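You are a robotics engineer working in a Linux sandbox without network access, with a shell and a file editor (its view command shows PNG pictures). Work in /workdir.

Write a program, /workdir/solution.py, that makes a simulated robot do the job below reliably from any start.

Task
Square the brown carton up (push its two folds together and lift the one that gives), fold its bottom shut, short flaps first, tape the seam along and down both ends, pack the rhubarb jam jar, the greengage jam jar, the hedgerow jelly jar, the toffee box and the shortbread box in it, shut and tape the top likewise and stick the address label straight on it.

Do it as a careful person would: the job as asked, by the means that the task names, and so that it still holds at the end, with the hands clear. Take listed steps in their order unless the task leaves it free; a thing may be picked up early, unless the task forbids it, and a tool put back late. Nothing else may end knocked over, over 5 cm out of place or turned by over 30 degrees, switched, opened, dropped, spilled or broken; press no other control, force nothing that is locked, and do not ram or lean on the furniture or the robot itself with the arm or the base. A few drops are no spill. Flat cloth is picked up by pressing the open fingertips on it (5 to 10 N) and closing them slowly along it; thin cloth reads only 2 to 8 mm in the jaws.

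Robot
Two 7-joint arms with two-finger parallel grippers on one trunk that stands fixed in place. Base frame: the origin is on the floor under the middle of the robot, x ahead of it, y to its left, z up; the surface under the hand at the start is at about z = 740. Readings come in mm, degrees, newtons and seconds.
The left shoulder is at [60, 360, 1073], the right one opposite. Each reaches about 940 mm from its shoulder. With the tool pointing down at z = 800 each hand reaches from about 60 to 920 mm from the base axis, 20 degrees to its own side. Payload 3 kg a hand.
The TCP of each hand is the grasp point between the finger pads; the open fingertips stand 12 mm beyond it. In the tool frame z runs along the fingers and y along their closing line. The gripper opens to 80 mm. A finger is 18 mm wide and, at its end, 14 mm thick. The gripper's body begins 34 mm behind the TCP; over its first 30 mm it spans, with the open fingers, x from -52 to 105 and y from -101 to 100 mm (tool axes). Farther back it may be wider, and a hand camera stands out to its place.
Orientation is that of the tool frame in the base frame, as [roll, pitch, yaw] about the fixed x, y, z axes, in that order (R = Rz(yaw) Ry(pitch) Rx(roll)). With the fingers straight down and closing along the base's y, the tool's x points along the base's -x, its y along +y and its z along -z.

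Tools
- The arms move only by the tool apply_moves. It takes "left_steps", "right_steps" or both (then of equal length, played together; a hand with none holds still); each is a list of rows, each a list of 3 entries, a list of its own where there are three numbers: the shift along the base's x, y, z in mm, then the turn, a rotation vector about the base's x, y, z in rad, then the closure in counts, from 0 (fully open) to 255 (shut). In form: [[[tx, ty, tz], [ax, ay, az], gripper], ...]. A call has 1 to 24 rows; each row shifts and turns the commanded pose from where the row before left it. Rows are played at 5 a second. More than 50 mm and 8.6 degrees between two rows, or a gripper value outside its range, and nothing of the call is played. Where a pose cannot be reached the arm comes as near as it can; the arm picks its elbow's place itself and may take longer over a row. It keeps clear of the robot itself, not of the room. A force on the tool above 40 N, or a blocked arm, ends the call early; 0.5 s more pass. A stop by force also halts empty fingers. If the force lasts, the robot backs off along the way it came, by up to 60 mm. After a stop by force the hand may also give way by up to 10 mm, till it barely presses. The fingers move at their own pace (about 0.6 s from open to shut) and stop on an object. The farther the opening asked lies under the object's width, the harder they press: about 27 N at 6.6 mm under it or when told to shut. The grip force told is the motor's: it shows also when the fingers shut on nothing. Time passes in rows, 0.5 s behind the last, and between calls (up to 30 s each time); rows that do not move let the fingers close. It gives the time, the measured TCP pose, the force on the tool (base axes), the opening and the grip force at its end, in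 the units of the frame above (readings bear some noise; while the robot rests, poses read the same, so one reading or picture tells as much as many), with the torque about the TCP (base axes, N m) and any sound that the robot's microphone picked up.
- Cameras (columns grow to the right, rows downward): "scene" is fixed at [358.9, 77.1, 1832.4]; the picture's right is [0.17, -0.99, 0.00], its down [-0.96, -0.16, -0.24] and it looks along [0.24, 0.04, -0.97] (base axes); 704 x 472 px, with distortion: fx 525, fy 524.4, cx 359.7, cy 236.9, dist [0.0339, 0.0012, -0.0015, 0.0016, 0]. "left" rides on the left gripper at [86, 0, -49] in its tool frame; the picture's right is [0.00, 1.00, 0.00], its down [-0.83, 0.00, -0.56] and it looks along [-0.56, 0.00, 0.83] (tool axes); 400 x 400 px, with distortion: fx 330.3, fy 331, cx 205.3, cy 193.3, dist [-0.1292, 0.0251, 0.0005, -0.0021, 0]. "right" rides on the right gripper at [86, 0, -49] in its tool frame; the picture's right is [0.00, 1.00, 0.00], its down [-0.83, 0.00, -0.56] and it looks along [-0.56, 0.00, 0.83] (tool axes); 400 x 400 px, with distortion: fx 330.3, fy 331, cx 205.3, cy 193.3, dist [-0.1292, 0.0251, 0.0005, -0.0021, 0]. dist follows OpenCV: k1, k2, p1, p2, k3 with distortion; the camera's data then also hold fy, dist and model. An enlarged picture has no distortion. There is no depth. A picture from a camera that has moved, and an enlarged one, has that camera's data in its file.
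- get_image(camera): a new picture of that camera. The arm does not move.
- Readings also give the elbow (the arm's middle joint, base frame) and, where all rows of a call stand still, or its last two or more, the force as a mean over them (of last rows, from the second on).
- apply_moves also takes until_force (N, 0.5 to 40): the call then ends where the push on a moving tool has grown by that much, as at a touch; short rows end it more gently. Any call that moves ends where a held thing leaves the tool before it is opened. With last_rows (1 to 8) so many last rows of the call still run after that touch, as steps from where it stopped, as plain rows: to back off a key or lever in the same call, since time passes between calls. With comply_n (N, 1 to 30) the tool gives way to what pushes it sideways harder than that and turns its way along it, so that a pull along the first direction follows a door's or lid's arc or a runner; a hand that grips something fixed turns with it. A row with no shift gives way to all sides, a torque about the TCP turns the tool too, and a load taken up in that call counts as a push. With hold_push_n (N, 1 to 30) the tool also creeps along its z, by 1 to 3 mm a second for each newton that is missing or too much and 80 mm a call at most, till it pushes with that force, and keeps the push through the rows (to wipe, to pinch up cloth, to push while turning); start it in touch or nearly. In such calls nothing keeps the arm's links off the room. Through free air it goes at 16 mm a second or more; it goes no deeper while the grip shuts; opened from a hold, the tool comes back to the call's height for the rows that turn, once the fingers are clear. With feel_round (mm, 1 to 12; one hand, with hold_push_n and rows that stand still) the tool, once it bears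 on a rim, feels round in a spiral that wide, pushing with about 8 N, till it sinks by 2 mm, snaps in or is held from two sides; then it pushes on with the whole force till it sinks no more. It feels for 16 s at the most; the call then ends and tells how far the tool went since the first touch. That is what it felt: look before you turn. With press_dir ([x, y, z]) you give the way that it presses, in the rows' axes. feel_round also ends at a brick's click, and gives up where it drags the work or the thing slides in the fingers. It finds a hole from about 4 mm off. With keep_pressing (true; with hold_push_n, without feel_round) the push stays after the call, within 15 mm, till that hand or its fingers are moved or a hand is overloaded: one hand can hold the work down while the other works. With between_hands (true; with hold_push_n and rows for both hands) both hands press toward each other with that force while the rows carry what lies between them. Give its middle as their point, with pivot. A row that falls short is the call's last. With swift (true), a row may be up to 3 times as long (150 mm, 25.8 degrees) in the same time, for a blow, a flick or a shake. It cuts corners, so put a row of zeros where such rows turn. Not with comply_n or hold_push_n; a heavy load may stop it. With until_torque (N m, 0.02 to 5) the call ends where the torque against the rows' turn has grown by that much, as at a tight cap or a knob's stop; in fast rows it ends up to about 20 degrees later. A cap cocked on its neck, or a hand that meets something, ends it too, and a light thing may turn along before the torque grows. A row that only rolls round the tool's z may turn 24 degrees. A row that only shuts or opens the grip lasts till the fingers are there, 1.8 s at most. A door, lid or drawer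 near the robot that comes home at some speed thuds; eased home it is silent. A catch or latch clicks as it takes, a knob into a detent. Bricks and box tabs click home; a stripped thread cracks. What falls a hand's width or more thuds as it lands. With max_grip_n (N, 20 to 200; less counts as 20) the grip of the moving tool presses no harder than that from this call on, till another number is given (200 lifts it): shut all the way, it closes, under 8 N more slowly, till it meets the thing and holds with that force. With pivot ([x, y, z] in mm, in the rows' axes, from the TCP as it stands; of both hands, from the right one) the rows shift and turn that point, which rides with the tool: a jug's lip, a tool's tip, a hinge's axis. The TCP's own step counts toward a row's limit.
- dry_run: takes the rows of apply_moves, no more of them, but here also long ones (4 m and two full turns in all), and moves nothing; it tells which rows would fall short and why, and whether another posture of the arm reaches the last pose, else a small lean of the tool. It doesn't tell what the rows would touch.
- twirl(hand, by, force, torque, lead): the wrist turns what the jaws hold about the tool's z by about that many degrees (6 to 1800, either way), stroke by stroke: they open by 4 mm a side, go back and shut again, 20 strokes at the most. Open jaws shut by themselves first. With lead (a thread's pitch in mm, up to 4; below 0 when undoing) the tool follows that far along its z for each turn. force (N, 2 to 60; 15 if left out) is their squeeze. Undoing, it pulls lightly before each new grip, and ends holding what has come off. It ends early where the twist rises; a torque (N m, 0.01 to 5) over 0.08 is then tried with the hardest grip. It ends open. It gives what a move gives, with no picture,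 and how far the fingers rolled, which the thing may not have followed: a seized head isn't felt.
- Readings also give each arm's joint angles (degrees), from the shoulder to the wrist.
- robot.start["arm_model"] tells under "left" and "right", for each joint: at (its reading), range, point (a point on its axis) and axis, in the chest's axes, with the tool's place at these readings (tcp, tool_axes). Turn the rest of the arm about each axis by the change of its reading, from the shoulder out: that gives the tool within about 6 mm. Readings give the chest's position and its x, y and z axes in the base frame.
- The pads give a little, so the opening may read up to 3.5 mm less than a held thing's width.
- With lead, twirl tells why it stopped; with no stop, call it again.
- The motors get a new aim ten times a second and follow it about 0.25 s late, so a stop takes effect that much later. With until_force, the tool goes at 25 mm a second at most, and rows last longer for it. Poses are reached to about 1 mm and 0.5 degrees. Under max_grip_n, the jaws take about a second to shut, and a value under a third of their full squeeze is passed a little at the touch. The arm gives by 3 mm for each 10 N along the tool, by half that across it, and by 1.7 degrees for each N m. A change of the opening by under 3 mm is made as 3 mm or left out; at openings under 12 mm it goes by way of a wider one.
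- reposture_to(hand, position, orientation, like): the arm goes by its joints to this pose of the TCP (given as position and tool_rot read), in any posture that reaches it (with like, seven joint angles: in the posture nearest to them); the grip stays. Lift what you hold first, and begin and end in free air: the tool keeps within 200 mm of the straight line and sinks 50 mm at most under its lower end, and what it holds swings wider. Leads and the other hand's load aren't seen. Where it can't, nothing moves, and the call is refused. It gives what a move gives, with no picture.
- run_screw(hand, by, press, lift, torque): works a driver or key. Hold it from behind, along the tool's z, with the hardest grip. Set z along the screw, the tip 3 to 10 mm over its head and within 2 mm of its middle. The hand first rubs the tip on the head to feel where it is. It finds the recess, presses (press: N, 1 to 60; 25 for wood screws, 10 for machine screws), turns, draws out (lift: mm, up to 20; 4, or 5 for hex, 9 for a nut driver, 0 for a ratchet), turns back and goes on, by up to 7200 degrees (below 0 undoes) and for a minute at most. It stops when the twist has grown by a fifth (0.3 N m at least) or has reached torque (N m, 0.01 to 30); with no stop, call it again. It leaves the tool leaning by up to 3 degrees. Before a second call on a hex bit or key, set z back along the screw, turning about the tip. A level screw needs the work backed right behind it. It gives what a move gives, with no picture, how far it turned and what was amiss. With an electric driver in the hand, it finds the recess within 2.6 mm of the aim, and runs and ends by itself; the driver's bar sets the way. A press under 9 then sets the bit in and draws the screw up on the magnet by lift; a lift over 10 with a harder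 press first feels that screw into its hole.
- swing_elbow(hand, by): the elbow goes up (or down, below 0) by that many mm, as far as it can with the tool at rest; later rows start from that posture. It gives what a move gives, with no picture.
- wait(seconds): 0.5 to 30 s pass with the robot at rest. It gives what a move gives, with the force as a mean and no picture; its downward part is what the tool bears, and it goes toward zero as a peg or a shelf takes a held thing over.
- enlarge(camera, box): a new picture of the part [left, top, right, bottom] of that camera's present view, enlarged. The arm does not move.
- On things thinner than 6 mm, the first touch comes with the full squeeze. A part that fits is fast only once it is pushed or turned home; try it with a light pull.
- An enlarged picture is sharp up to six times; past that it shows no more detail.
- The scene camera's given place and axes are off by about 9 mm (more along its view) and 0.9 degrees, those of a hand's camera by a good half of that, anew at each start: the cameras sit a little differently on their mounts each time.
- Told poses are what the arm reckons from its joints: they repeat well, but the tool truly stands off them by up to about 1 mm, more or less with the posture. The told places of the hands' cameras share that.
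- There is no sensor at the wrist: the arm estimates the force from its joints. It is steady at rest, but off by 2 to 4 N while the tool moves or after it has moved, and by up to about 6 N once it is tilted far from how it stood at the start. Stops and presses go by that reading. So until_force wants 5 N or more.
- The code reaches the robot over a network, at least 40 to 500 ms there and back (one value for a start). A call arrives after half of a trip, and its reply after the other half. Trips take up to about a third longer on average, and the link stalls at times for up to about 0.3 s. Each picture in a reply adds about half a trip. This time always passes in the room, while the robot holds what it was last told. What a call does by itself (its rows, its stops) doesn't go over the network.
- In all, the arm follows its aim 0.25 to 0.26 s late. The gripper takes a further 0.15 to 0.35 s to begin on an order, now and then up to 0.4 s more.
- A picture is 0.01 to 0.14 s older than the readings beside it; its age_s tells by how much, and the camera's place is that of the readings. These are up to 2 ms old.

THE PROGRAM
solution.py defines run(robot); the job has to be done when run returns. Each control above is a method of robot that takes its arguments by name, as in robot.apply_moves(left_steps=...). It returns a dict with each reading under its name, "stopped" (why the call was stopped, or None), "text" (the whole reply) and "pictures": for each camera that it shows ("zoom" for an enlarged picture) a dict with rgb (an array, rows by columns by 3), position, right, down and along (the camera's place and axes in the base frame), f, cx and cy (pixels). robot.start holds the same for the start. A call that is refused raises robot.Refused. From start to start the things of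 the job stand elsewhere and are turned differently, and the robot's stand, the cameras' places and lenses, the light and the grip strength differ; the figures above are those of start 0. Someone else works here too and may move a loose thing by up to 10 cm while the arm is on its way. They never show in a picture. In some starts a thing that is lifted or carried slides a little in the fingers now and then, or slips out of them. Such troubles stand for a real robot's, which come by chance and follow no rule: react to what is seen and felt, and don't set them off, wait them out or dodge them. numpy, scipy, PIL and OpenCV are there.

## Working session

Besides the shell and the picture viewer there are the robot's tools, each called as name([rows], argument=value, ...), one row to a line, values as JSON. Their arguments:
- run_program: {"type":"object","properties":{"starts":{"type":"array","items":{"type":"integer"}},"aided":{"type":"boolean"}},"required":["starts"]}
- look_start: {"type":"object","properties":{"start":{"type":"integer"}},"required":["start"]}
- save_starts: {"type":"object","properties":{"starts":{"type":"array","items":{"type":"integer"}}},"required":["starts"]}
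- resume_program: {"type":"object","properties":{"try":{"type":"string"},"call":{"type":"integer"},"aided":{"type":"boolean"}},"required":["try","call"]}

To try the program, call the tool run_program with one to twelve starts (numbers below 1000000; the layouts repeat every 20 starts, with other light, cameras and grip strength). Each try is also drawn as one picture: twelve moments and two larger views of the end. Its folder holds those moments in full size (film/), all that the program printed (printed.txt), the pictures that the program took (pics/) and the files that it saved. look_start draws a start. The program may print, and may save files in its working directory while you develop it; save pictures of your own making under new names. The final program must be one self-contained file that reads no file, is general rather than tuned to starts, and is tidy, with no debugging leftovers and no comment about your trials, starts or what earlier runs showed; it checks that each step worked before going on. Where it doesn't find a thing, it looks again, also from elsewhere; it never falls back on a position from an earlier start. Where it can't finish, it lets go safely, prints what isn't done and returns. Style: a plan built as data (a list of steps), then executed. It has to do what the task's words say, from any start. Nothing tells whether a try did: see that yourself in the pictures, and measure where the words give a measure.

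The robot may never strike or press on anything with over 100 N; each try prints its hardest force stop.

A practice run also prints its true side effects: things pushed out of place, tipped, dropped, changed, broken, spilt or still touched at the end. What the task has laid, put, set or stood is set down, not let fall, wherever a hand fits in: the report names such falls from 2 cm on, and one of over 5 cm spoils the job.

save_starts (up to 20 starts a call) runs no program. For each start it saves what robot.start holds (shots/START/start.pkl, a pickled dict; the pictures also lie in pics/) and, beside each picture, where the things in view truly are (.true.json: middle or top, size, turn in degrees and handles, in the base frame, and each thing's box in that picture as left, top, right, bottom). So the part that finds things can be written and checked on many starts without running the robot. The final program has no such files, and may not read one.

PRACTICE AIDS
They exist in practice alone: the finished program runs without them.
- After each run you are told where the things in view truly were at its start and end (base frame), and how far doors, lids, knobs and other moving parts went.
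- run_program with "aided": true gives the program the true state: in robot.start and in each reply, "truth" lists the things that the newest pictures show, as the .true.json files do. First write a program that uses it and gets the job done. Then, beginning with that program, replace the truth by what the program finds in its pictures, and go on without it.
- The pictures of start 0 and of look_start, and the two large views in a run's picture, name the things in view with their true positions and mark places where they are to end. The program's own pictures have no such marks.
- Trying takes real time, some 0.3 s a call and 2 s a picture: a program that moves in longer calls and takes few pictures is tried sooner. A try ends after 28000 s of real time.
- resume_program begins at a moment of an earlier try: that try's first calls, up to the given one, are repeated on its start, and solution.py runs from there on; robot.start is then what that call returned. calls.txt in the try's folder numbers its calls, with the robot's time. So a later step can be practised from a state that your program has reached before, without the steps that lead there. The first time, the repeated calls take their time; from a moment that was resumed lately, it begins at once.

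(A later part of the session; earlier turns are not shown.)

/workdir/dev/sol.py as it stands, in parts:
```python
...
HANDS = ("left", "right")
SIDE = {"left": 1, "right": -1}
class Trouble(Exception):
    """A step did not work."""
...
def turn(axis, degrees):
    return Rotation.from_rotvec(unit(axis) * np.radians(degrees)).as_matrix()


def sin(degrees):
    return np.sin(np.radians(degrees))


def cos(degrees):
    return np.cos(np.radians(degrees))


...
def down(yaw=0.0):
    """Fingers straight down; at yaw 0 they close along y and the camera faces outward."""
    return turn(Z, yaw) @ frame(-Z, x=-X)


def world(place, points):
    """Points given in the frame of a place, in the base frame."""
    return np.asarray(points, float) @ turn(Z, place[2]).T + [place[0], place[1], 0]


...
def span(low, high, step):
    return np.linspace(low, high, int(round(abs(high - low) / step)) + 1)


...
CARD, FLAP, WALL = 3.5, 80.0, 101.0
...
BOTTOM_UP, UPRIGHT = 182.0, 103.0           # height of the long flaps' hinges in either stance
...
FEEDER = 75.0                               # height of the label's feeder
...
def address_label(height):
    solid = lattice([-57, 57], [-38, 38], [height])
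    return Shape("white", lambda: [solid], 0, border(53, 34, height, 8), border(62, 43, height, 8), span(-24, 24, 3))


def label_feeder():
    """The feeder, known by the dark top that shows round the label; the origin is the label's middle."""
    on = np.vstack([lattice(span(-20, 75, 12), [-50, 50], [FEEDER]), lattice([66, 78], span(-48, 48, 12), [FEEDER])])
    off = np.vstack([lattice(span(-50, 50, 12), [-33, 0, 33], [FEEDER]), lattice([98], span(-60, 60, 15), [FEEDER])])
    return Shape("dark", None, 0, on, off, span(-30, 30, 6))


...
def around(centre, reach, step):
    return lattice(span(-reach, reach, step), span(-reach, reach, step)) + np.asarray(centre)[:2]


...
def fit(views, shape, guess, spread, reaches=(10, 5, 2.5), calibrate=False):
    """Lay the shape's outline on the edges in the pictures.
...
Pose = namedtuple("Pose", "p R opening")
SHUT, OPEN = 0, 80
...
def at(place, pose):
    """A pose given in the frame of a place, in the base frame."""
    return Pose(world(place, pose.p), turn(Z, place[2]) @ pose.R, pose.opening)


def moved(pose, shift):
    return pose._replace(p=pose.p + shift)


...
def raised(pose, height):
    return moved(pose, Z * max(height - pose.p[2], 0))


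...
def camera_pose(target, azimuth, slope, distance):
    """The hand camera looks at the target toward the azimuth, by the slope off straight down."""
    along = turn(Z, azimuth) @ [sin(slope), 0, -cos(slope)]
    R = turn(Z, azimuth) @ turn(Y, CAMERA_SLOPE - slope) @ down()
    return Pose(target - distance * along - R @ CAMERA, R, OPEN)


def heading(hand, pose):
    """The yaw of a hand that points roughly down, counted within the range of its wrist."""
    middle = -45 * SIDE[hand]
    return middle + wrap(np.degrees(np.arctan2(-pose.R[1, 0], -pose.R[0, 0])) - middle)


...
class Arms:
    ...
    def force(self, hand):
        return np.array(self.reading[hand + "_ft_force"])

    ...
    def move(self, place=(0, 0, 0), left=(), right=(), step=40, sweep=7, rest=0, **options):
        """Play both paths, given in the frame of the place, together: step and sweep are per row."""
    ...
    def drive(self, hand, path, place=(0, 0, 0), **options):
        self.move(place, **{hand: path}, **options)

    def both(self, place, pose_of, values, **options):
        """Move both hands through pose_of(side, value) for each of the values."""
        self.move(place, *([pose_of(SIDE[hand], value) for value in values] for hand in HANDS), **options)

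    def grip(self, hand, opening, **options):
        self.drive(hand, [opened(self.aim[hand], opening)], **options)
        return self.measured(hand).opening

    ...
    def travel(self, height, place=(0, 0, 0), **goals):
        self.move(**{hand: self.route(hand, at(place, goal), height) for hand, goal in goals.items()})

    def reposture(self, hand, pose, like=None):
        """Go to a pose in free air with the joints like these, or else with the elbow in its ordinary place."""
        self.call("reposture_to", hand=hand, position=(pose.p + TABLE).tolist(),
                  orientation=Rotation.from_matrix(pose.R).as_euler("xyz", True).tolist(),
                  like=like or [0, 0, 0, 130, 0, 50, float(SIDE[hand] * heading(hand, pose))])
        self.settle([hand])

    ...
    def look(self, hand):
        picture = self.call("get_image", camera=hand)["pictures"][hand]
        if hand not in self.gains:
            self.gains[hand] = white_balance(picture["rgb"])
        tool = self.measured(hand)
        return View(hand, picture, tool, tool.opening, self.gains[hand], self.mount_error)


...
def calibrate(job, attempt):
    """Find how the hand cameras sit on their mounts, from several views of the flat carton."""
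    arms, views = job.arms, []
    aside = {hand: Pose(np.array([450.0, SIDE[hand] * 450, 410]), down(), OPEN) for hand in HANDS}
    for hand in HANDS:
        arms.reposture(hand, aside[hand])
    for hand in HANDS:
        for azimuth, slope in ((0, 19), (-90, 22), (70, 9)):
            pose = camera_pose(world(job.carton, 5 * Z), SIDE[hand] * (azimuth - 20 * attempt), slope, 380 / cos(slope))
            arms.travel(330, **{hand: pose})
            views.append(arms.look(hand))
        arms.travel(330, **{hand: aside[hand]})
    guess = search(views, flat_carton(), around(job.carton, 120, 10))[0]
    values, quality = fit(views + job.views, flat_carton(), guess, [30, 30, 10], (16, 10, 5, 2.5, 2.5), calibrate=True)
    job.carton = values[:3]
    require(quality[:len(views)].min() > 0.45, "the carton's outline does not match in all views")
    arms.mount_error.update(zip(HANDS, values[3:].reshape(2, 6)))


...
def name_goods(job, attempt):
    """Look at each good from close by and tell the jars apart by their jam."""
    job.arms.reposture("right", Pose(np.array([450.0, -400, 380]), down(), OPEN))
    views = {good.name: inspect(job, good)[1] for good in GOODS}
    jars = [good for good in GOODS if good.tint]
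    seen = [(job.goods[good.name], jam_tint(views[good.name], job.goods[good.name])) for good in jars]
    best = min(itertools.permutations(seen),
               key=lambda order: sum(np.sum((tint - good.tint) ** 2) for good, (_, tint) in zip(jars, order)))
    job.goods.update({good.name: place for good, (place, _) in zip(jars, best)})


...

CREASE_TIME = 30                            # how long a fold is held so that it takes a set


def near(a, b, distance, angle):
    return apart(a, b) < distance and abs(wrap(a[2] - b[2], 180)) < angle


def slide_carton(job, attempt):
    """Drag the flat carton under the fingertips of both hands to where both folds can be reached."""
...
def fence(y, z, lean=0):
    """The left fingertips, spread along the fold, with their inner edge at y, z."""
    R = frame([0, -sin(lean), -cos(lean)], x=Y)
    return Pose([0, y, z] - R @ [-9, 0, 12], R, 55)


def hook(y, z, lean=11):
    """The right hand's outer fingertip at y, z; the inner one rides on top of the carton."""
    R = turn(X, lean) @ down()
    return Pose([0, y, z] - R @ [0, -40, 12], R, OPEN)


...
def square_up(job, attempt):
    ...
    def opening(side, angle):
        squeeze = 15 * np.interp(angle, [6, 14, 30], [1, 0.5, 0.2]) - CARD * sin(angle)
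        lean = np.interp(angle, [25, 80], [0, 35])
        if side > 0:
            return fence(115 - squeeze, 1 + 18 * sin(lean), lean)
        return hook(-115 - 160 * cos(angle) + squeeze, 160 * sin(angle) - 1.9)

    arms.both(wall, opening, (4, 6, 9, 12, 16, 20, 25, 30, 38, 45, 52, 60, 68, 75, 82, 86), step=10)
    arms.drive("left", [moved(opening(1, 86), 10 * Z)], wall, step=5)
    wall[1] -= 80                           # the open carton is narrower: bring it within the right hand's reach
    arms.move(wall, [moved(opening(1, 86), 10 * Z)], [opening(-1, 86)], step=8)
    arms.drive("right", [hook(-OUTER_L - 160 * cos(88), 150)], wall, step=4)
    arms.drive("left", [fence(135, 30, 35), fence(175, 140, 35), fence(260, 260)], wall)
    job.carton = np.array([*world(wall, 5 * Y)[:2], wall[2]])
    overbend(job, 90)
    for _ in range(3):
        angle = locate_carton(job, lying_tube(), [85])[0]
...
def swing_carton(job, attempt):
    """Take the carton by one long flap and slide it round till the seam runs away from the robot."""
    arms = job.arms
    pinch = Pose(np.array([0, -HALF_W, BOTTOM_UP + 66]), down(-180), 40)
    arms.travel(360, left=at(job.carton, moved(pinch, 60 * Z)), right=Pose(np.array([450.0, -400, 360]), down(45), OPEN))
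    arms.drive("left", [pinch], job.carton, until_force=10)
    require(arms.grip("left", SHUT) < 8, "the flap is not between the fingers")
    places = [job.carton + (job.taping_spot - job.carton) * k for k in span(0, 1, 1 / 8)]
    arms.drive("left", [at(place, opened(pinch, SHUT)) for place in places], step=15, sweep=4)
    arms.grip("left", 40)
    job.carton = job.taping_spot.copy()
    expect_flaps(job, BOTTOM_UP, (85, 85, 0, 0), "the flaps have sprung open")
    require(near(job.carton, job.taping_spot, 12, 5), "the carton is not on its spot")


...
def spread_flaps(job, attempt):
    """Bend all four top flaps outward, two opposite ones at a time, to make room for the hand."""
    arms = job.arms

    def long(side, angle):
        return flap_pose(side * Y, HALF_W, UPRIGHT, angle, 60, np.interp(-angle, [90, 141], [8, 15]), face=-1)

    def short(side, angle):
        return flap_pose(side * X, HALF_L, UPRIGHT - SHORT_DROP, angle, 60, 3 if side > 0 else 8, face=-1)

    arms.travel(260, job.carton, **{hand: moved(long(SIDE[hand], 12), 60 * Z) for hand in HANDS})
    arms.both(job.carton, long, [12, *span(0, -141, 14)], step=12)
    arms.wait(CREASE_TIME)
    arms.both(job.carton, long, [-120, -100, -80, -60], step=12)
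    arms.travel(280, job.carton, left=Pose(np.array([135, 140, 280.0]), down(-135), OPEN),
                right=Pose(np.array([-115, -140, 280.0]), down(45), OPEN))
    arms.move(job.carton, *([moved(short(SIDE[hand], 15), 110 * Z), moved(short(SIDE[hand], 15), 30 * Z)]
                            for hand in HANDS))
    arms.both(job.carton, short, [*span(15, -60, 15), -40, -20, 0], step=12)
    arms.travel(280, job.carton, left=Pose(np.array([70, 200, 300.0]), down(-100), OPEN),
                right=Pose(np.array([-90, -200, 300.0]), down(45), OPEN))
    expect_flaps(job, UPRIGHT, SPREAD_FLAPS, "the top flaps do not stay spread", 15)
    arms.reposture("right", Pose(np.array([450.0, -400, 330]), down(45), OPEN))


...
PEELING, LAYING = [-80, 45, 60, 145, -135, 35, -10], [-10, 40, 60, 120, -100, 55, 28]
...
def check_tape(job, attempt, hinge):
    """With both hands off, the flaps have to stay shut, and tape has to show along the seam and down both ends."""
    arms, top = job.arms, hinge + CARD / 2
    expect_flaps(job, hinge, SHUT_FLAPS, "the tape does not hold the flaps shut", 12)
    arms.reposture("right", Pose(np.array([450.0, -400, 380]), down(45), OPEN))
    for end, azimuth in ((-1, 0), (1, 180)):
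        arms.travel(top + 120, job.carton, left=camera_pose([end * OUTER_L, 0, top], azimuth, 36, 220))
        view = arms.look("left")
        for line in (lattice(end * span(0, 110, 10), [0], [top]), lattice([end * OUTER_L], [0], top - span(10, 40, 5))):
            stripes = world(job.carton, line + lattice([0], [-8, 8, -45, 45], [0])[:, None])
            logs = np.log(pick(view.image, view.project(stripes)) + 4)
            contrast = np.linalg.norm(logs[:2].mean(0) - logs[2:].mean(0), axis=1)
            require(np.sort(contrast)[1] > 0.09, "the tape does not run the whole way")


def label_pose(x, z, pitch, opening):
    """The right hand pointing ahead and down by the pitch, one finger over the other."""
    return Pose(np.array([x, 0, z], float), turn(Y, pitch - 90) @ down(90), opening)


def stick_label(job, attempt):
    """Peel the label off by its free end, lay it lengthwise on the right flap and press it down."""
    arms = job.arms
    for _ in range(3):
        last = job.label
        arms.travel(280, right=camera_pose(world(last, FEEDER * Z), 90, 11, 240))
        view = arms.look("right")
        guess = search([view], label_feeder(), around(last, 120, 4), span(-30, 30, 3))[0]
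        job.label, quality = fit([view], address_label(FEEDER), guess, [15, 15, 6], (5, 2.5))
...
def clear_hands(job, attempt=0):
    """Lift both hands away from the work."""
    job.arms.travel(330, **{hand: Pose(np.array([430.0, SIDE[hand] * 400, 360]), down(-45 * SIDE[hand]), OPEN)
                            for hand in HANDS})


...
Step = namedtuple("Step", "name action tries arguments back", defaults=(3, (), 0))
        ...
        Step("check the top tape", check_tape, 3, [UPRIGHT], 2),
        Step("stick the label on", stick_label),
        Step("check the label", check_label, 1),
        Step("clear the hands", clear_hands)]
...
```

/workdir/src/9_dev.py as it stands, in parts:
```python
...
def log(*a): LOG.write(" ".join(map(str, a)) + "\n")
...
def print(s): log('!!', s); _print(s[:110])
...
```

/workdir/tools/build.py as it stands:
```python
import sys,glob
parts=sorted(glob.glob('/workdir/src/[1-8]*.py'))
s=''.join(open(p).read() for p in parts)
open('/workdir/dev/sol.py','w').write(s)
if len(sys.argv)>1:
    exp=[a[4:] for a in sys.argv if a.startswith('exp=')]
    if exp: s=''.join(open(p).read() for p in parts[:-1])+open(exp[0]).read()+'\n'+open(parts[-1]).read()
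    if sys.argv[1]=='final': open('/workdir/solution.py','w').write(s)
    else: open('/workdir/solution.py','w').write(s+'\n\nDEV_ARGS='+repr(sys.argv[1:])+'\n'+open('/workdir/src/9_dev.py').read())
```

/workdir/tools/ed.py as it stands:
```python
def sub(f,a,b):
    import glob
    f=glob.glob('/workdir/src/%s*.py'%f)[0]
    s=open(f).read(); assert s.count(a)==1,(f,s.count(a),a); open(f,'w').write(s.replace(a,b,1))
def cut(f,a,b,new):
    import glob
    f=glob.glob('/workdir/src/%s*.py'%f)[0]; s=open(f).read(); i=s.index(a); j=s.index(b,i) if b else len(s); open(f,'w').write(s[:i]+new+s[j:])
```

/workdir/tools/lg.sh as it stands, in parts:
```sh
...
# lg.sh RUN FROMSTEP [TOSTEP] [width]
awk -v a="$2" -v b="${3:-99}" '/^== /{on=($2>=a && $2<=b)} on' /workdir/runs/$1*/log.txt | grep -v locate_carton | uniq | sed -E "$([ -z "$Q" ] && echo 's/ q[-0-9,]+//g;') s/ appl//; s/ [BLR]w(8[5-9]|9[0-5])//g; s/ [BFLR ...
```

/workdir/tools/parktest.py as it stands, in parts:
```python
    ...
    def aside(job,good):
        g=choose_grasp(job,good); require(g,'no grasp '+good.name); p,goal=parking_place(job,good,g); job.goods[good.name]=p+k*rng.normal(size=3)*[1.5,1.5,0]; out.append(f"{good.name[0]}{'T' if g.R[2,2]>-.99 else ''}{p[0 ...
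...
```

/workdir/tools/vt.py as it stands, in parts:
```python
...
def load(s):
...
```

```bash
cd /workdir && cat > dev/exp1.py <<'E'
def square_up(job, attempt):
    arms = job.arms
    wall = np.array([*world(job.carton, 80 * Y)[:2], job.carton[2]])
    def trial(levels, lift, step, ll=0, lz=1, push=0):
        arms.travel(60, wall, left=fence(125, 30, ll), right=hook(-285, 30))
        arms.move(wall, [fence(123, lz, ll), fence(115, lz, ll)], [hook(-284, 3.7), hook(-275, 3.7)], step=7, rest=1)
        out = []
        for sq in levels:
            arms.move(wall, [fence(115 - sq, lz, ll)], [hook(-275 + sq, 3.7)], step=3, rest=1)
            arms.move(wall, [fence(115 - sq, lz - push, ll)], [hook(-275 + sq, 3.7 + lift)], step=step, rest=2)
            T = arms.robot.T
            a = max(T['left wall']['now'], T['right wall']['now'])
            out.append('%.0f(%.0f):%.1f/%.0f' % ((arms.force('left')[1] - arms.force('right')[1]) / 2, arms.force('left')[2], a, T['brown carton']['centre'][2] - 742))
            if a > 3: break
        arms.move(wall, [fence(115 - sq, lz, ll), fence(123, lz, ll), fence(125, 30, ll)], [hook(-275 + sq, 3.7), hook(-284, 3.7), hook(-285, 30)], step=5, rest=1)
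        log('TRIAL', levels, lift, step, ll, lz, push, *out, 'rest', arms.robot.T['left wall']['now'])
    arms.travel(200, wall, left=fence(127, 100), right=hook(-287, 100))
    L = (7, 8.5, 10, 11.5, 13)
    for v in [((11.5,), 11, 5), ((11.5,), 6, 3), (L, 11, 5), (L, 6, 3), (L, 11, 5), ((11.5,), 11, 5), ((11.5,), 6, 3), (L, 6, 3, 0, 3, 0), (L, 6, 3, 0, 3, 3), (L, 6, 3, 0, 2, -2), (L, 6, 3, 5, 2.5, 0)]:
        try: trial(*v)
        except Trouble as t: log('TRIAL', v, t)
    raise StopIteration
E
python3 tools/build.py from=063_start45:6 exp=dev/exp1.py tries=1; sed -n 2,14p runs/066_start45/log.txt | sed -E 's/ q[-0-9,]+//g; s/\[.stops.*//' | cut -c1-170
```

```text
109 square_up:1501 appl |l 502,240,112 F0,1,0 w55 |r 502,-146,120 F-0,-0,1 w80 (502,103,742 y-90.0 t0) Bw178  
110 trial:1490 appl |l 502,238,43 F0,0,-1 w55 |r 502,-190,43 F-0,-1,1 w55 (502,103,742 y-90.0 t0) Bw178  
111 trial:1491 appl |l 502,229,13 F0,1,-1 w55 |r 501,-179,13 F-0,-3,2 w55 (502,105,742 y-90.0 t0) Bw178  
112 trial:1494 appl |l 502,228,13 F-0,13,1 w55 |r 502,-179,19 F-0,-14,-0 w55 (502,104,742 y-90.0 t0) Bw178 Lw2 Rw2  
113 trial:1494 appl |l 501,228,13 F0,20,1 w55 |r 502,-179,18 F0,-20,2 w55 (502,104,742 y-90.0 t0) Bw177 Lw3 Rw3  
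114 trial:1494 appl |l 502,228,13 F0,22,2 w55 |r 502,-179,18 F0,-23,2 w55 (502,104,742 y-90.0 t0) Bw178 Lw2 Rw2  
115 trial:1494 appl |l 501,228,13 F0,26,3 w55 |r 501,-180,18 F0,-26,1 w55 (502,104,742 y-90.0 t0) Bw178 Lw2 Rw2  
116 trial:1494 appl |l 501,228,13 F0,29,3 w55 |r 502,-180,17 F-1,-30,2 w55 (502,104,742 y-90.0 t0) Bw178 Lw2 Rw2  
117 trial:1494 appl |l 501,228,13 F0,33,4 w55 |r 502,-179,18 F0,-34,1 w55 (502,104,742 y-90.0 t0) Bw178 Lw2 Rw2  
118 trial:1494 appl |l 501,228,14 F1,1,-1 w55 |r 502,-180,16 F0,-4,1 w55 (502,104,742 y-90.0 t0) Bw178 
TRIAL (0, 1, 'f', 0, 1) stopped in row 5 (right hand): the force on the tool passed its limit at 40 N (the readings are from after the stop)
119 trial:1490 appl |l 501,239,42 F2,0,-1 w55 |r 502,-190,42 F1,-2,2 w55 (502,104,742 y-90.0 t0) Bw178 
120 trial:1491 appl |l 502,229,13 F1,1,1 w55 |r 502,-180,13 F-1,-2,3 w55 (502,104,742 y-90.0 t0) Bw178 
```

resume_program(try="063_start45", call=108, aided=true)

```text
start 45: the program ran to its end; ended at 453 s after 106 calls; force stops 0; side effects: none; picture: runs/067_start45/film.png
truly, at the start (base frame, mm): brown carton middle [508.0, 84.0, 742.0], turned -92.0 degrees; rhubarb jam jar middle [602.0, 257.0, 771.0], turned -16.0 degrees; brown carton inside top [464.0, 85.0, 823.0], turned -92.0 degrees; greengage jam jar middle [487.0, 269.0, 771.0], turned -22.0 degrees; hedgerow jelly jar middle [709.0, 107.0, 771.0], turned 73.0 degrees; toffee box middle [558.0, 355.0, 770.0], turned 26.0 degrees; shortbread box middle [709.0, 211.0, 767.0], turned 69.0 degrees; address label middle [536.0, -475.0, 815.0], turned -92.0 degrees; brown carton back top flap middle [594.0, -79.0, 751.0], turned to 0.0 degrees (shut 90.0, open 0.0); carton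 leaflet middle [876.0, -23.0, 873.0], turned -89.0 degrees; brown carton back wall middle [503.0, -76.0, 751.0], turned to 178.0 degrees (shut 90.0, open 0.0); red tape gun middle [526.0, -324.0, 769.0], turned -2.0 degrees; brown carton front top flap middle [600.0, 81.0, 742.0], turned to 0.0 degrees (shut 90.0, open 0.0); brown carton left top flap middle [597.0, 116.0, 748.0], turned to 0.0 degrees (shut 90.0, open 0.0); brown carton back bottom flap middle [412.0, -73.0, 751.0], turned to 0.0 degrees (shut 90.0, open 0.0); brown carton left wall middle [509.0, 119.0, 748.0], turned to 2.0 degrees (shut 90.0, open 0.0)
truly, at the end (base frame, mm): brown carton middle [500.0, 101.0, 742.0], turned -90.0 degrees; rhubarb jam jar middle [695.0, 310.0, 771.0], turned -16.0 degrees; brown carton inside top [456.0, 101.0, 823.0], turned -90.0 degrees; hedgerow jelly jar middle [747.0, 356.0, 771.0], turned 163.0 degrees; toffee box middle [556.0, 380.0, 770.0], turned 90.0 degrees; shortbread box middle [775.0, 273.0, 767.0], turned -112.0 degrees; address label middle [536.0, -475.0, 815.0], turned -92.0 degrees; brown carton back wall middle [501.0, -59.0, 751.0], turned to 178.0 degrees (shut 90.0, open 0.0); brown carton left wall middle [500.0, 136.0, 748.0], turned to 2.0 degrees (shut 90.0, open 0.0); brown carton back bottom flap middle [410.0, -59.0, 751.0], turned to 0.0 degrees (shut 90.0, open 0.0); brown carton back top flap middle [592.0, -59.0, 751.0], turned to 0.0 degrees (shut 90.0, open 0.0); brown carton left top flap middle [588.0, 136.0, 748.0], turned to 0.0 degrees (shut 90.0, open 0.0); brown carton left bottom flap middle [413.0, 136.0, 748.0], turned to 0.1 degrees (shut 90.0, open 0.0); brown carton front top flap middle [592.0, 101.0, 742.0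], turned to 0.1 degrees (shut 90.0, open 0.0); brown carton front bottom flap middle [409.0, 100.0, 742.0], turned to 0.1 degrees (shut 90.0, open 0.0); red tape gun middle [526.0, -324.0, 769.0], turned -2.0 degrees
truly, parts that move: brown carton back top flap turns from 90 (shut) to 0 (open) degrees: 0 at the start, 0 to 0 on the way, 0 at the end; brown carton back wall turns from 90 (shut) to 0 (open) degrees: 178 at the start, 173.3 to 178 on the way, 178 at the end; brown carton front top flap turns from 90 (shut) to 0 (open) degrees: 0 at the start, 0 to 0.1 on the way, 0.1 at the end; brown carton left top flap turns from 90 (shut) to 0 (open) degrees: 0 at the start, 0 to 0 on the way, 0 at the end; brown carton back bottom flap turns from 90 (shut) to 0 (open) degrees: 0 at the start, 0 to 0 on the way, 0 at the end; brown carton left wall turns from 90 (shut) to 0 (open) degrees: 2 at the start, 2 to 6.7 on the way, 2 at the end; brown carton left bottom flap turns from 90 (shut) to 0 (open) degrees: 0.1 at the start, 0.1 to 0.1 on the way, 0.1 at the end; brown carton right bottom flap turns from 90 (shut) to 0 (open) degrees: 0 at the start, 0 to 0 on the way, -0 at the end
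stopped
```

```bash
cd /workdir && grep TRIAL runs/067_start45/log.txt | cut -c1-200
```

```text
TRIAL (11.5,) 11 5 0 1 0 27(2):2.0/3 rest 2.0
TRIAL (11.5,) 6 3 0 1 0 29(3):2.0/1 rest 2.0
TRIAL (7, 8.5, 10, 11.5, 13) 11 5 0 1 0 17(1):2.0/3 21(0):2.0/3 25(2):2.0/3 27(1):6.7/0 rest 2.0
TRIAL (7, 8.5, 10, 11.5, 13) 6 3 0 1 0 18(1):2.0/1 23(2):2.0/1 26(2):2.0/1 28(3):2.0/1 31(3):4.5/0 rest 2.0
TRIAL (7, 8.5, 10, 11.5, 13) 11 5 0 1 0 17(2):2.0/3 22(2):2.0/3 25(2):2.0/3 29(3):6.6/0 rest 2.0
TRIAL (11.5,) 11 5 0 1 0 29(2):2.0/3 rest 2.0
TRIAL (11.5,) 6 3 0 1 0 30(3):4.7/0 rest 2.0
TRIAL (7, 8.5, 10, 11.5, 13) 6 3 0 3 0 20(2):2.0/1 23(3):2.0/1 26(3):2.0/1 28(4):4.5/0 rest 2.0
TRIAL (7, 8.5, 10, 11.5, 13) 6 3 0 3 3 20(8):2.0/1 24(9):2.0/1 28(9):2.0/1 31(9):2.0/1 34(10):4.7/0 rest 2.0
TRIAL (7, 8.5, 10, 11.5, 13) 6 3 0 2 -2 17(-2):2.0/2 22(-1):2.0/1 24(0):2.0/1 30(1):2.0/1 32(1):4.7/0 rest 2.0
TRIAL (7, 8.5, 10, 11.5, 13) 6 3 5 2.5 0 18(4):2.0/1 21(5):2.0/1 24(4):2.0/1 26(5):2.0/1 31(5):4.4/0 rest 2.0
```

```bash
cd /workdir && python3 - <<'E'
import sys; sys.path.insert(0,'tools')
from ed import *
sub('40','''def heading(hand, pose):''','''def aside(hand):
    """A pose high over the hand's own side of the table."""
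    return Pose(np.array([450.0, SIDE[hand] * 400, 370]), down(-45 * SIDE[hand]), OPEN)


def heading(hand, pose):''')
sub('50','''    aside = {hand: Pose(np.array([450.0, SIDE[hand] * 450, 410]), down(), OPEN) for hand in HANDS}
    for hand in HANDS:
        arms.reposture(hand, aside[hand])''','''    wide = {hand: Pose(np.array([450.0, SIDE[hand] * 450, 410]), down(), OPEN) for hand in HANDS}
    for hand in HANDS:
        arms.reposture(hand, wide[hand])''')
sub('50','**{hand: aside[hand]}','**{hand: wide[hand]}')
sub('55','Pose(np.array([450.0, -400, 380]), down(), OPEN)','aside("right")')
sub('60','right=Pose(np.array([450.0, -400, 360]), down(45), OPEN)','right=aside("right")')
sub('60','Pose(np.array([450.0, -400, 330]), down(45), OPEN)','aside("right")')
sub('70','Pose(np.array([450.0, -400, 380]), down(45), OPEN)','aside("right")')
cut('80','    job.arms.travel(330, **{hand: Pose','\n\n\n# tries','    job.arms.travel(330, **{hand: aside(hand) for hand in HANDS})')
cut('60','def square_up','    arms.drive("left", [moved(opening(1, 86), 10','''def square_up(job, attempt):
    """Push the two folds together, lift the right one as it gives and set the folds square."""
    arms = job.arms

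    def pinch():
        return (arms.force("left")[1] - arms.force("right")[1]) / 2

    def opening(side, angle):
        squeeze = depth * np.interp(angle, [10, 16, 30], [1, 0.55, 0.22]) - CARD * sin(angle)
        lean = np.interp(angle, [25, 80], [0, 35])
        if side > 0:
            return fence(115 - squeeze, 1 + 18 * sin(lean), lean)
        return hook(-115 - 160 * cos(angle) + squeeze, 160 * sin(angle) - 1.9)

    if attempt:
        arms.move(**{hand: [moved(arms.aim[hand], 25 * SIDE[hand] * Y)] for hand in HANDS}, step=6)
        slide_carton(job, 0)
    wall = np.array([*world(job.carton, 80 * Y)[:2], job.carton[2]])
    arms.travel(200, wall, left=fence(127, 100), right=hook(-287, 100))
    arms.move(wall, [fence(123, 30), fence(123, 3.5)], [hook(-284, 30), hook(-284, 6.2)], step=10, until_force=15)
    arms.move(wall, [fence(123, 1), fence(106, 1)], [hook(-284, 3.7), hook(-266, 3.7)], step=5, rest=3)
    require(pinch() > 10, "the fingers have missed the folds")
    depth = 9 + (FOLD_FORCE - pinch()) / ARM_STIFFNESS
    for _ in range(6):
        arms.both(wall, opening, (2, 2, 2, 3, 4, 6, 8, 10, 13, 16, 20, 25, 30, 36), step=10, rest=3)
        if pinch() < 13:
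            break
        arms.both(wall, opening, (30, 25, 20, 16, 13, 10, 8, 6, 4, 2), step=10)
    else:
        raise Trouble("neither fold gives")
    arms.both(wall, opening, (45, 52, 60, 68, 75, 82, 86), step=10)
''')
sub('60','''# how long a fold is held so that it takes a set
''','''# how long a fold is held so that it takes a set
FOLD_FORCE = 33                             # how hard the flat carton's folds are pushed together
ARM_STIFFNESS = 2.4                         # sideways, in N per mm
''')
cut('70','def stick_label',None,'''def peel_label(job, attempt):
    """Take the label by its free end and peel it off the feeder."""
    arms = job.arms
    for _ in range(3):
        last = job.label
        arms.travel(280, left=aside("left"), right=camera_pose(world(last, FEEDER * Z), 90, 11, 240))
        view = arms.look("right")
        guess = search([view], label_feeder(), around(last, 120, 4), span(-30, 30, 3))[0]
        job.label, quality = fit([view], address_label(FEEDER), guess, [15, 15, 6], (5, 2.5))
        if near(job.label, last, 25, 20):
            break
    require(quality[0] > 0.6, "the label is not on its feeder")
    arms.reposture("right", at(job.label, label_pose(0, 240, 50, 50)), PEELING)
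    arms.drive("right", [label_pose(x, z, 50, 50) for x, z in ((-20, 180), (-72, 130), (-72, 89), (-45, 89))],
               job.label, step=12, rest=2)
    arms.drive("right", [label_pose(-37, 111, 50, 50)], job.label, step=5, rest=1)
    arms.grip("right", SHUT, max_grip_n=20)
    arms.drive("right", [label_pose(-20, 159, 50, SHUT), label_pose(-10, 229, 50, SHUT)], job.label, step=8, rest=1)
    view = arms.look("right")


def label_place(job):
    """The middle of the right flap."""
    return np.array([*world(job.carton, -38 * Y)[:2], job.carton[2]])


def lay_label(job, attempt):
    """Lower the hanging label lengthwise on the right flap till it lies flat, and let go."""
    arms, flap, top = job.arms, label_place(job), UPRIGHT + CARD / 2
    arms.drive("right", [moved(raised(arms.aim["right"], 290), 20 * X)])
    arms.reposture("right", at(flap, label_pose(-27, 290, 40, SHUT)), LAYING)
    arms.drive("right", [label_pose(-27, top + 80, 40, SHUT)], flap, step=20, rest=2)
    arms.drive("right", [label_pose(x, top + z, pitch, SHUT) for x, z, pitch in ((-27, 68, 40), (-40, 48, 45), (-47, 30, 50))],
               flap, step=4, rest=1)
    arms.grip("right", 12)
    arms.drive("right", [label_pose(-70, top + 30, 50, 12)], flap, step=3, rest=1)
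    arms.drive("right", [label_pose(-90, top + 90, 50, 12)], flap, step=10)


def press_label(job, attempt):
    """Press the label down at both ends and in the middle."""
    arms, flap = job.arms, label_place(job)
    for x in (38, 0, -38):
        press = Pose(np.array([x, 0, UPRIGHT + CARD / 2 + 9]), turn(X, 10) @ down(90), 8)
        arms.drive("right", [moved(press, 25 * Z)], flap, step=20)
        arms.drive("right", [press], flap, step=5, rest=3)
        arms.drive("right", [moved(press, 25 * Z)], flap, step=10)


def check_label(job, attempt):
    """The label has to show on the flap, in line with the carton."""
    arms, aimed, top = job.arms, label_place(job), UPRIGHT + CARD / 2
    arms.travel(260, right=camera_pose(world(aimed, top * Z), 90, 20 - 8 * attempt, 260))
    view = arms.look("right")
    guess = search([view], address_label(top), around(aimed, 40, 3))[0]
    place, quality = fit([view], address_label(top), guess, [15, 15, 6], (5, 2.5))
    require(quality[0] > 0.5 and near(place, aimed, 25, 6), "the label is not straight on the carton")
''')
sub('80','''        Step("stick the label on", stick_label),
        Step("check the label", check_label, 1),''','''        Step("peel the label off", peel_label),
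        Step("lay the label on", lay_label),
        Step("press the label down", press_label),
        Step("check the label", check_label, 2),''')
E
cat > dev/exp2.py <<'E'
_peel, _lay, _press, _check = peel_label, lay_label, press_label, check_label
def survey(job, attempt):
    global search, fit, require
    arms = job.arms
    arms.look = lambda h: None
    require = lambda *a: None
    for h in HANDS: arms.reposture(h, aside(h))
    for lab, cart in [((519,-527,-1),(500,75,0)), ((536,-475,-2),(495,110,3)), ((546,-329,0),(505,150,-3)), ((510,-330,3),(575,75,3)), ((505,-535,4),(580,150,-3)), ((569,-377,0),(540,110,0))]:
        log('LAB', lab, cart)
        job.label = np.array(lab, float); job.carton = np.array(cart, float)
        search = lambda *a: (job.label, 1); fit = lambda v, s, g, *a: (g, [1])
        try:
            arms.reposture('right', aside('right'))
            for f in (_peel, _lay, _press, _check): f(job, 0)
            clear_hands(job)
        except Trouble as t:
            log('TROUBLE', t); arms.drive('right', [raised(arms.aim['right'], 300)])
    raise StopIteration
E
python3 tools/build.py exp=dev/exp2.py tries=1; python3 - <<'E'
import pickle
T=pickle.load(open('/workdir/data/0/truth1.pkl','rb'))
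print([(t['name'][:9],t.get('centre')) for t in (T.values() if isinstance(T,dict) else T) if 'flap' not in t['name']])
E
```

```text
[('brown car', [576.0, 115.0, 742.0]), ('rhubarb j', [629.0, 390.0, 771.0]), ('brown car', None), ('greengage', [727.0, 374.0, 771.0]), ('hedgerow ', [596.0, 306.0, 771.0]), ('toffee bo', [701.0, 473.0, 770.0]), ('shortbrea', [837.0, 418.0, 767.0]), ('address l', [735.0, -370.0, 815.0]), ('brown car', [617.0, -40.0, 751.0]), ('red tape ', [688.0, -204.0, 769.0]), ('brown car', [567.0, 149.0, 748.0]), ('carton le', [1020.0, 59.0, 873.0]), ('brown car', [626.0, -74.0, 745.0]), ('label fee', [761.0, -370.0, 777.0]), ('yellow t-', [981.0, -582.0, 772.0])]
```

run_program(starts=[0], aided=true)

```text
start 0: the program ran to its end; ended at 380 s after 152 calls; force stops 0; side effects: none; picture: runs/068_start0/film.png
truly, at the start (base frame, mm): brown carton middle [576.0, 115.0, 742.0], turned -75.0 degrees; rhubarb jam jar middle [629.0, 390.0, 771.0], turned -165.0 degrees; brown carton inside top [533.0, 103.0, 823.0], turned -75.0 degrees; greengage jam jar middle [727.0, 374.0, 771.0], turned -154.0 degrees; hedgerow jelly jar middle [596.0, 306.0, 771.0], turned 161.0 degrees; toffee box middle [701.0, 473.0, 770.0], turned -24.0 degrees; shortbread box middle [837.0, 418.0, 767.0], turned 154.0 degrees; address label middle [735.0, -370.0, 815.0], turned -90.0 degrees; brown carton back wall middle [617.0, -40.0, 751.0], turned to 178.0 degrees (shut 90.0, open 0.0); brown carton back top flap middle [705.0, -16.0, 751.0], turned to 0.0 degrees (shut 90.0, open 0.0); brown carton back bottom flap middle [529.0, -63.0, 751.0], turned to 0.0 degrees (shut 90.0, open 0.0); red tape gun middle [688.0, -204.0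, 769.0], turned -2.0 degrees; brown carton front top flap middle [664.0, 138.0, 742.0], turned to 0.0 degrees (shut 90.0, open 0.0); brown carton left wall middle [567.0, 149.0, 748.0], turned to 2.0 degrees (shut 90.0, open 0.0); brown carton left top flap middle [651.0, 171.0, 748.0], turned to 0.0 degrees (shut 90.0, open 0.0); brown carton front bottom flap middle [488.0, 91.0, 742.0], turned to 0.0 degrees (shut 90.0, open 0.0)
truly, at the end (base frame, mm): brown carton middle [576.0, 115.0, 742.0], turned -75.0 degrees; rhubarb jam jar middle [629.0, 390.0, 771.0], turned -165.0 degrees; brown carton inside top [533.0, 103.0, 823.0], turned -75.0 degrees; greengage jam jar middle [727.0, 374.0, 771.0], turned -154.0 degrees; hedgerow jelly jar middle [596.0, 306.0, 771.0], turned 161.0 degrees; toffee box middle [701.0, 473.0, 770.0], turned -24.0 degrees; shortbread box middle [837.0, 418.0, 767.0], turned 154.0 degrees; address label middle [735.0, -370.0, 815.0], turned -90.0 degrees
truly, parts that move: brown carton back wall turns from 90 (shut) to 0 (open) degrees: 178 at the start, 178 to 178 on the way, 178 at the end; brown carton back top flap turns from 90 (shut) to 0 (open) degrees: 0 at the start, 0 to 0 on the way, 0 at the end; brown carton back bottom flap turns from 90 (shut) to 0 (open) degrees: 0 at the start, 0 to 0 on the way, 0 at the end; brown carton front top flap turns from 90 (shut) to 0 (open) degrees: 0 at the start, 0 to 0 on the way, 0 at the end; brown carton left wall turns from 90 (shut) to 0 (open) degrees: 2 at the start, 2 to 2 on the way, 2 at the end; brown carton left top flap turns from 90 (shut) to 0 (open) degrees: 0 at the start, 0 to 0 on the way, 0 at the end; brown carton front bottom flap turns from 90 (shut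) to 0 (open) degrees: 0 at the start, 0 to 0 on the way, 0 at the end; brown carton left bottom flap turns from 90 (shut) to 0 (open) degrees: 0 at the start, 0 to 0 on the way, 0 at the end
stopped
```

```bash
cd /workdir && grep -E "LAB|TROUBLE|REFUSED|reach|stopped" runs/068_start0/log.txt | cut -c1-250; awk '/LAB \(519/{on=1} /LAB \(536/{on=0} on' runs/068_start0/log.txt | sed -E 's/ \(576.*//' | cut -c1-150;  awk '/LAB \(510/{on=1} /LAB \(505/{on=0} on' runs/068_start0/log.txt | sed -E 's/ \(576.*//' | cut -c1-150 | head -10
```

```text
LAB (519, -527, -1) (500, 75, 0)
LAB (536, -475, -2) (495, 110, 3)
LAB (546, -329, 0) (505, 150, -3)
LAB (510, -330, 3) (575, 75, 3)
LAB (505, -535, 4) (580, 150, -3)
LAB (569, -377, 0) (540, 110, 0)
LAB (519, -527, -1) (500, 75, 0)
3 survey:1523 repo |r 450,-400,370 F-0,0,1 w80 q-2,-29,-3,142,-2,67,-49
4 peel_label:1459 appl |l 450,401,370 F-0,0,0 w80 q-2,-29,-3,142,-2,67,-49 |r 519,-513,232 F-2,1,0 w80 q-5,-4,-8,141,-35,43,-77
5 peel_label:1466 repo |r 519,-527,240 F-0,0,0 w80 q-125,63,92,149,-100,33,-50
6 peel_label:1467 appl |r 474,-527,89 F-2,1,1 w50 q-123,73,67,149,-134,32,-40
7 peel_label:1469 appl |r 482,-526,111 F-1,1,0 w50 q-123,72,71,150,-130,32,-41
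8 peel_label:1470 appl |r 482,-526,111 F-1,1,0 w0 q-123,72,71,150,-130,32,-41
9 peel_label:1471 appl |r 509,-527,230 F-1,0,0 w0 q-127,64,90,151,-103,33,-50
10 lay_label:1483 appl |r 530,-527,291 F0,1,-0 w0 q-127,63,100,148,-90,37,-55
11 lay_label:1484 repo |r 473,37,290 F-0,0,1 w0 q-39,17,93,133,-88,51,23
12 lay_label:1485 appl |r 473,37,184 F-1,2,1 w0 q-15,29,68,133,-105,57,37
13 lay_label:1486 appl |r 452,37,134 F-1,1,1 w0 q-13,36,65,132,-102,55,34
14 lay_label:1488 appl |r 453,37,134 F-1,1,1 w12 q-13,36,65,132,-102,55,34
15 lay_label:1489 appl |r 430,38,134 F-0,2,0 w12 q-13,34,66,135,-102,56,36
16 lay_label:1490 appl |r 409,36,195 F-1,1,0 w12 q-24,25,80,138,-90,53,31
17 press_label:1498 appl |r 537,37,138 F0,-0,0 w8 q-25,59,71,112,-62,53,-16
18 press_label:1499 appl |r 538,37,114 F-1,-0,0 w8 q-23,60,68,112,-64,51,-15
19 press_label:1500 appl |r 538,37,139 F0,-1,0 w8 q-25,58,70,112,-62,53,-16
20 press_label:1498 appl |r 500,36,138 F0,-0,0 w8 q-27,56,72,118,-64,51,-12
21 press_label:1499 appl |r 500,37,114 F0,0,1 w8 q-25,58,69,118,-65,49,-11
22 press_label:1500 appl |r 500,37,138 F1,-0,0 w8 q-27,57,72,118,-64,51,-12
23 press_label:1498 appl |r 461,37,138 F-0,-0,0 w8 q-28,54,73,124,-64,48,-7
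24 press_label:1499 appl |r 461,37,114 F-1,-0,1 w8 q-27,56,70,124,-68,47,-6
25 press_label:1500 appl |r 462,37,138 F1,-0,1 w8 q-29,54,73,124,-64,49,-7
26 check_label:1506 appl |r 499,19,280 F-1,1,0 w80 q-20,42,80,104,-48,86,-18
27 clear_hands:1534 appl |l 450,400,370 F-0,0,-1 w80 q-2,-29,-3,142,-2,67,-49 |r 448,-401,369 F-1,0,-0 w80 q-109,66,124,138,-49,92,-7
LAB (510, -330, 3) (575, 75, 3)
78 survey:1523 repo |r 450,-400,370 F-0,0,-0 w80 q-3,-29,-2,142,-1,67,-50
79 peel_label:1459 appl |l 450,400,370 F-2,0,0 w80 q-2,-29,-3,142,-2,67,-49 |r 510,-316,232 F-3,1,1 w80 q4,-5,8,140,-28,53,-59
80 peel_label:1466 repo |r 510,-330,240 F-0,1,2 w80 q-105,80,98,159,-114,61,-28
81 peel_label:1467 appl |r 465,-332,88 F-1,2,3 w49 q-105,80,69,162,-147,55,-18
82 peel_label:1469 appl |r 473,-332,111 F-1,1,1 w49 q-106,80,73,162,-142,55,-20
83 peel_label:1470 appl |r 473,-332,111 F-1,1,1 w0 q-106,80,73,162,-142,55,-20
84 peel_label:1471 appl |r 499,-330,229 F-1,1,1 w0 q-106,80,96,161,-116,60,-27
85 lay_label:1483 appl |r 519,-330,291 F1,2,1 w0 q-104,81,106,156,-105,64,-31
86 lay_label:1484 repo |r 550,36,290 F-0,1,1 w0 q-24,19,70,124,-92,44,17
```

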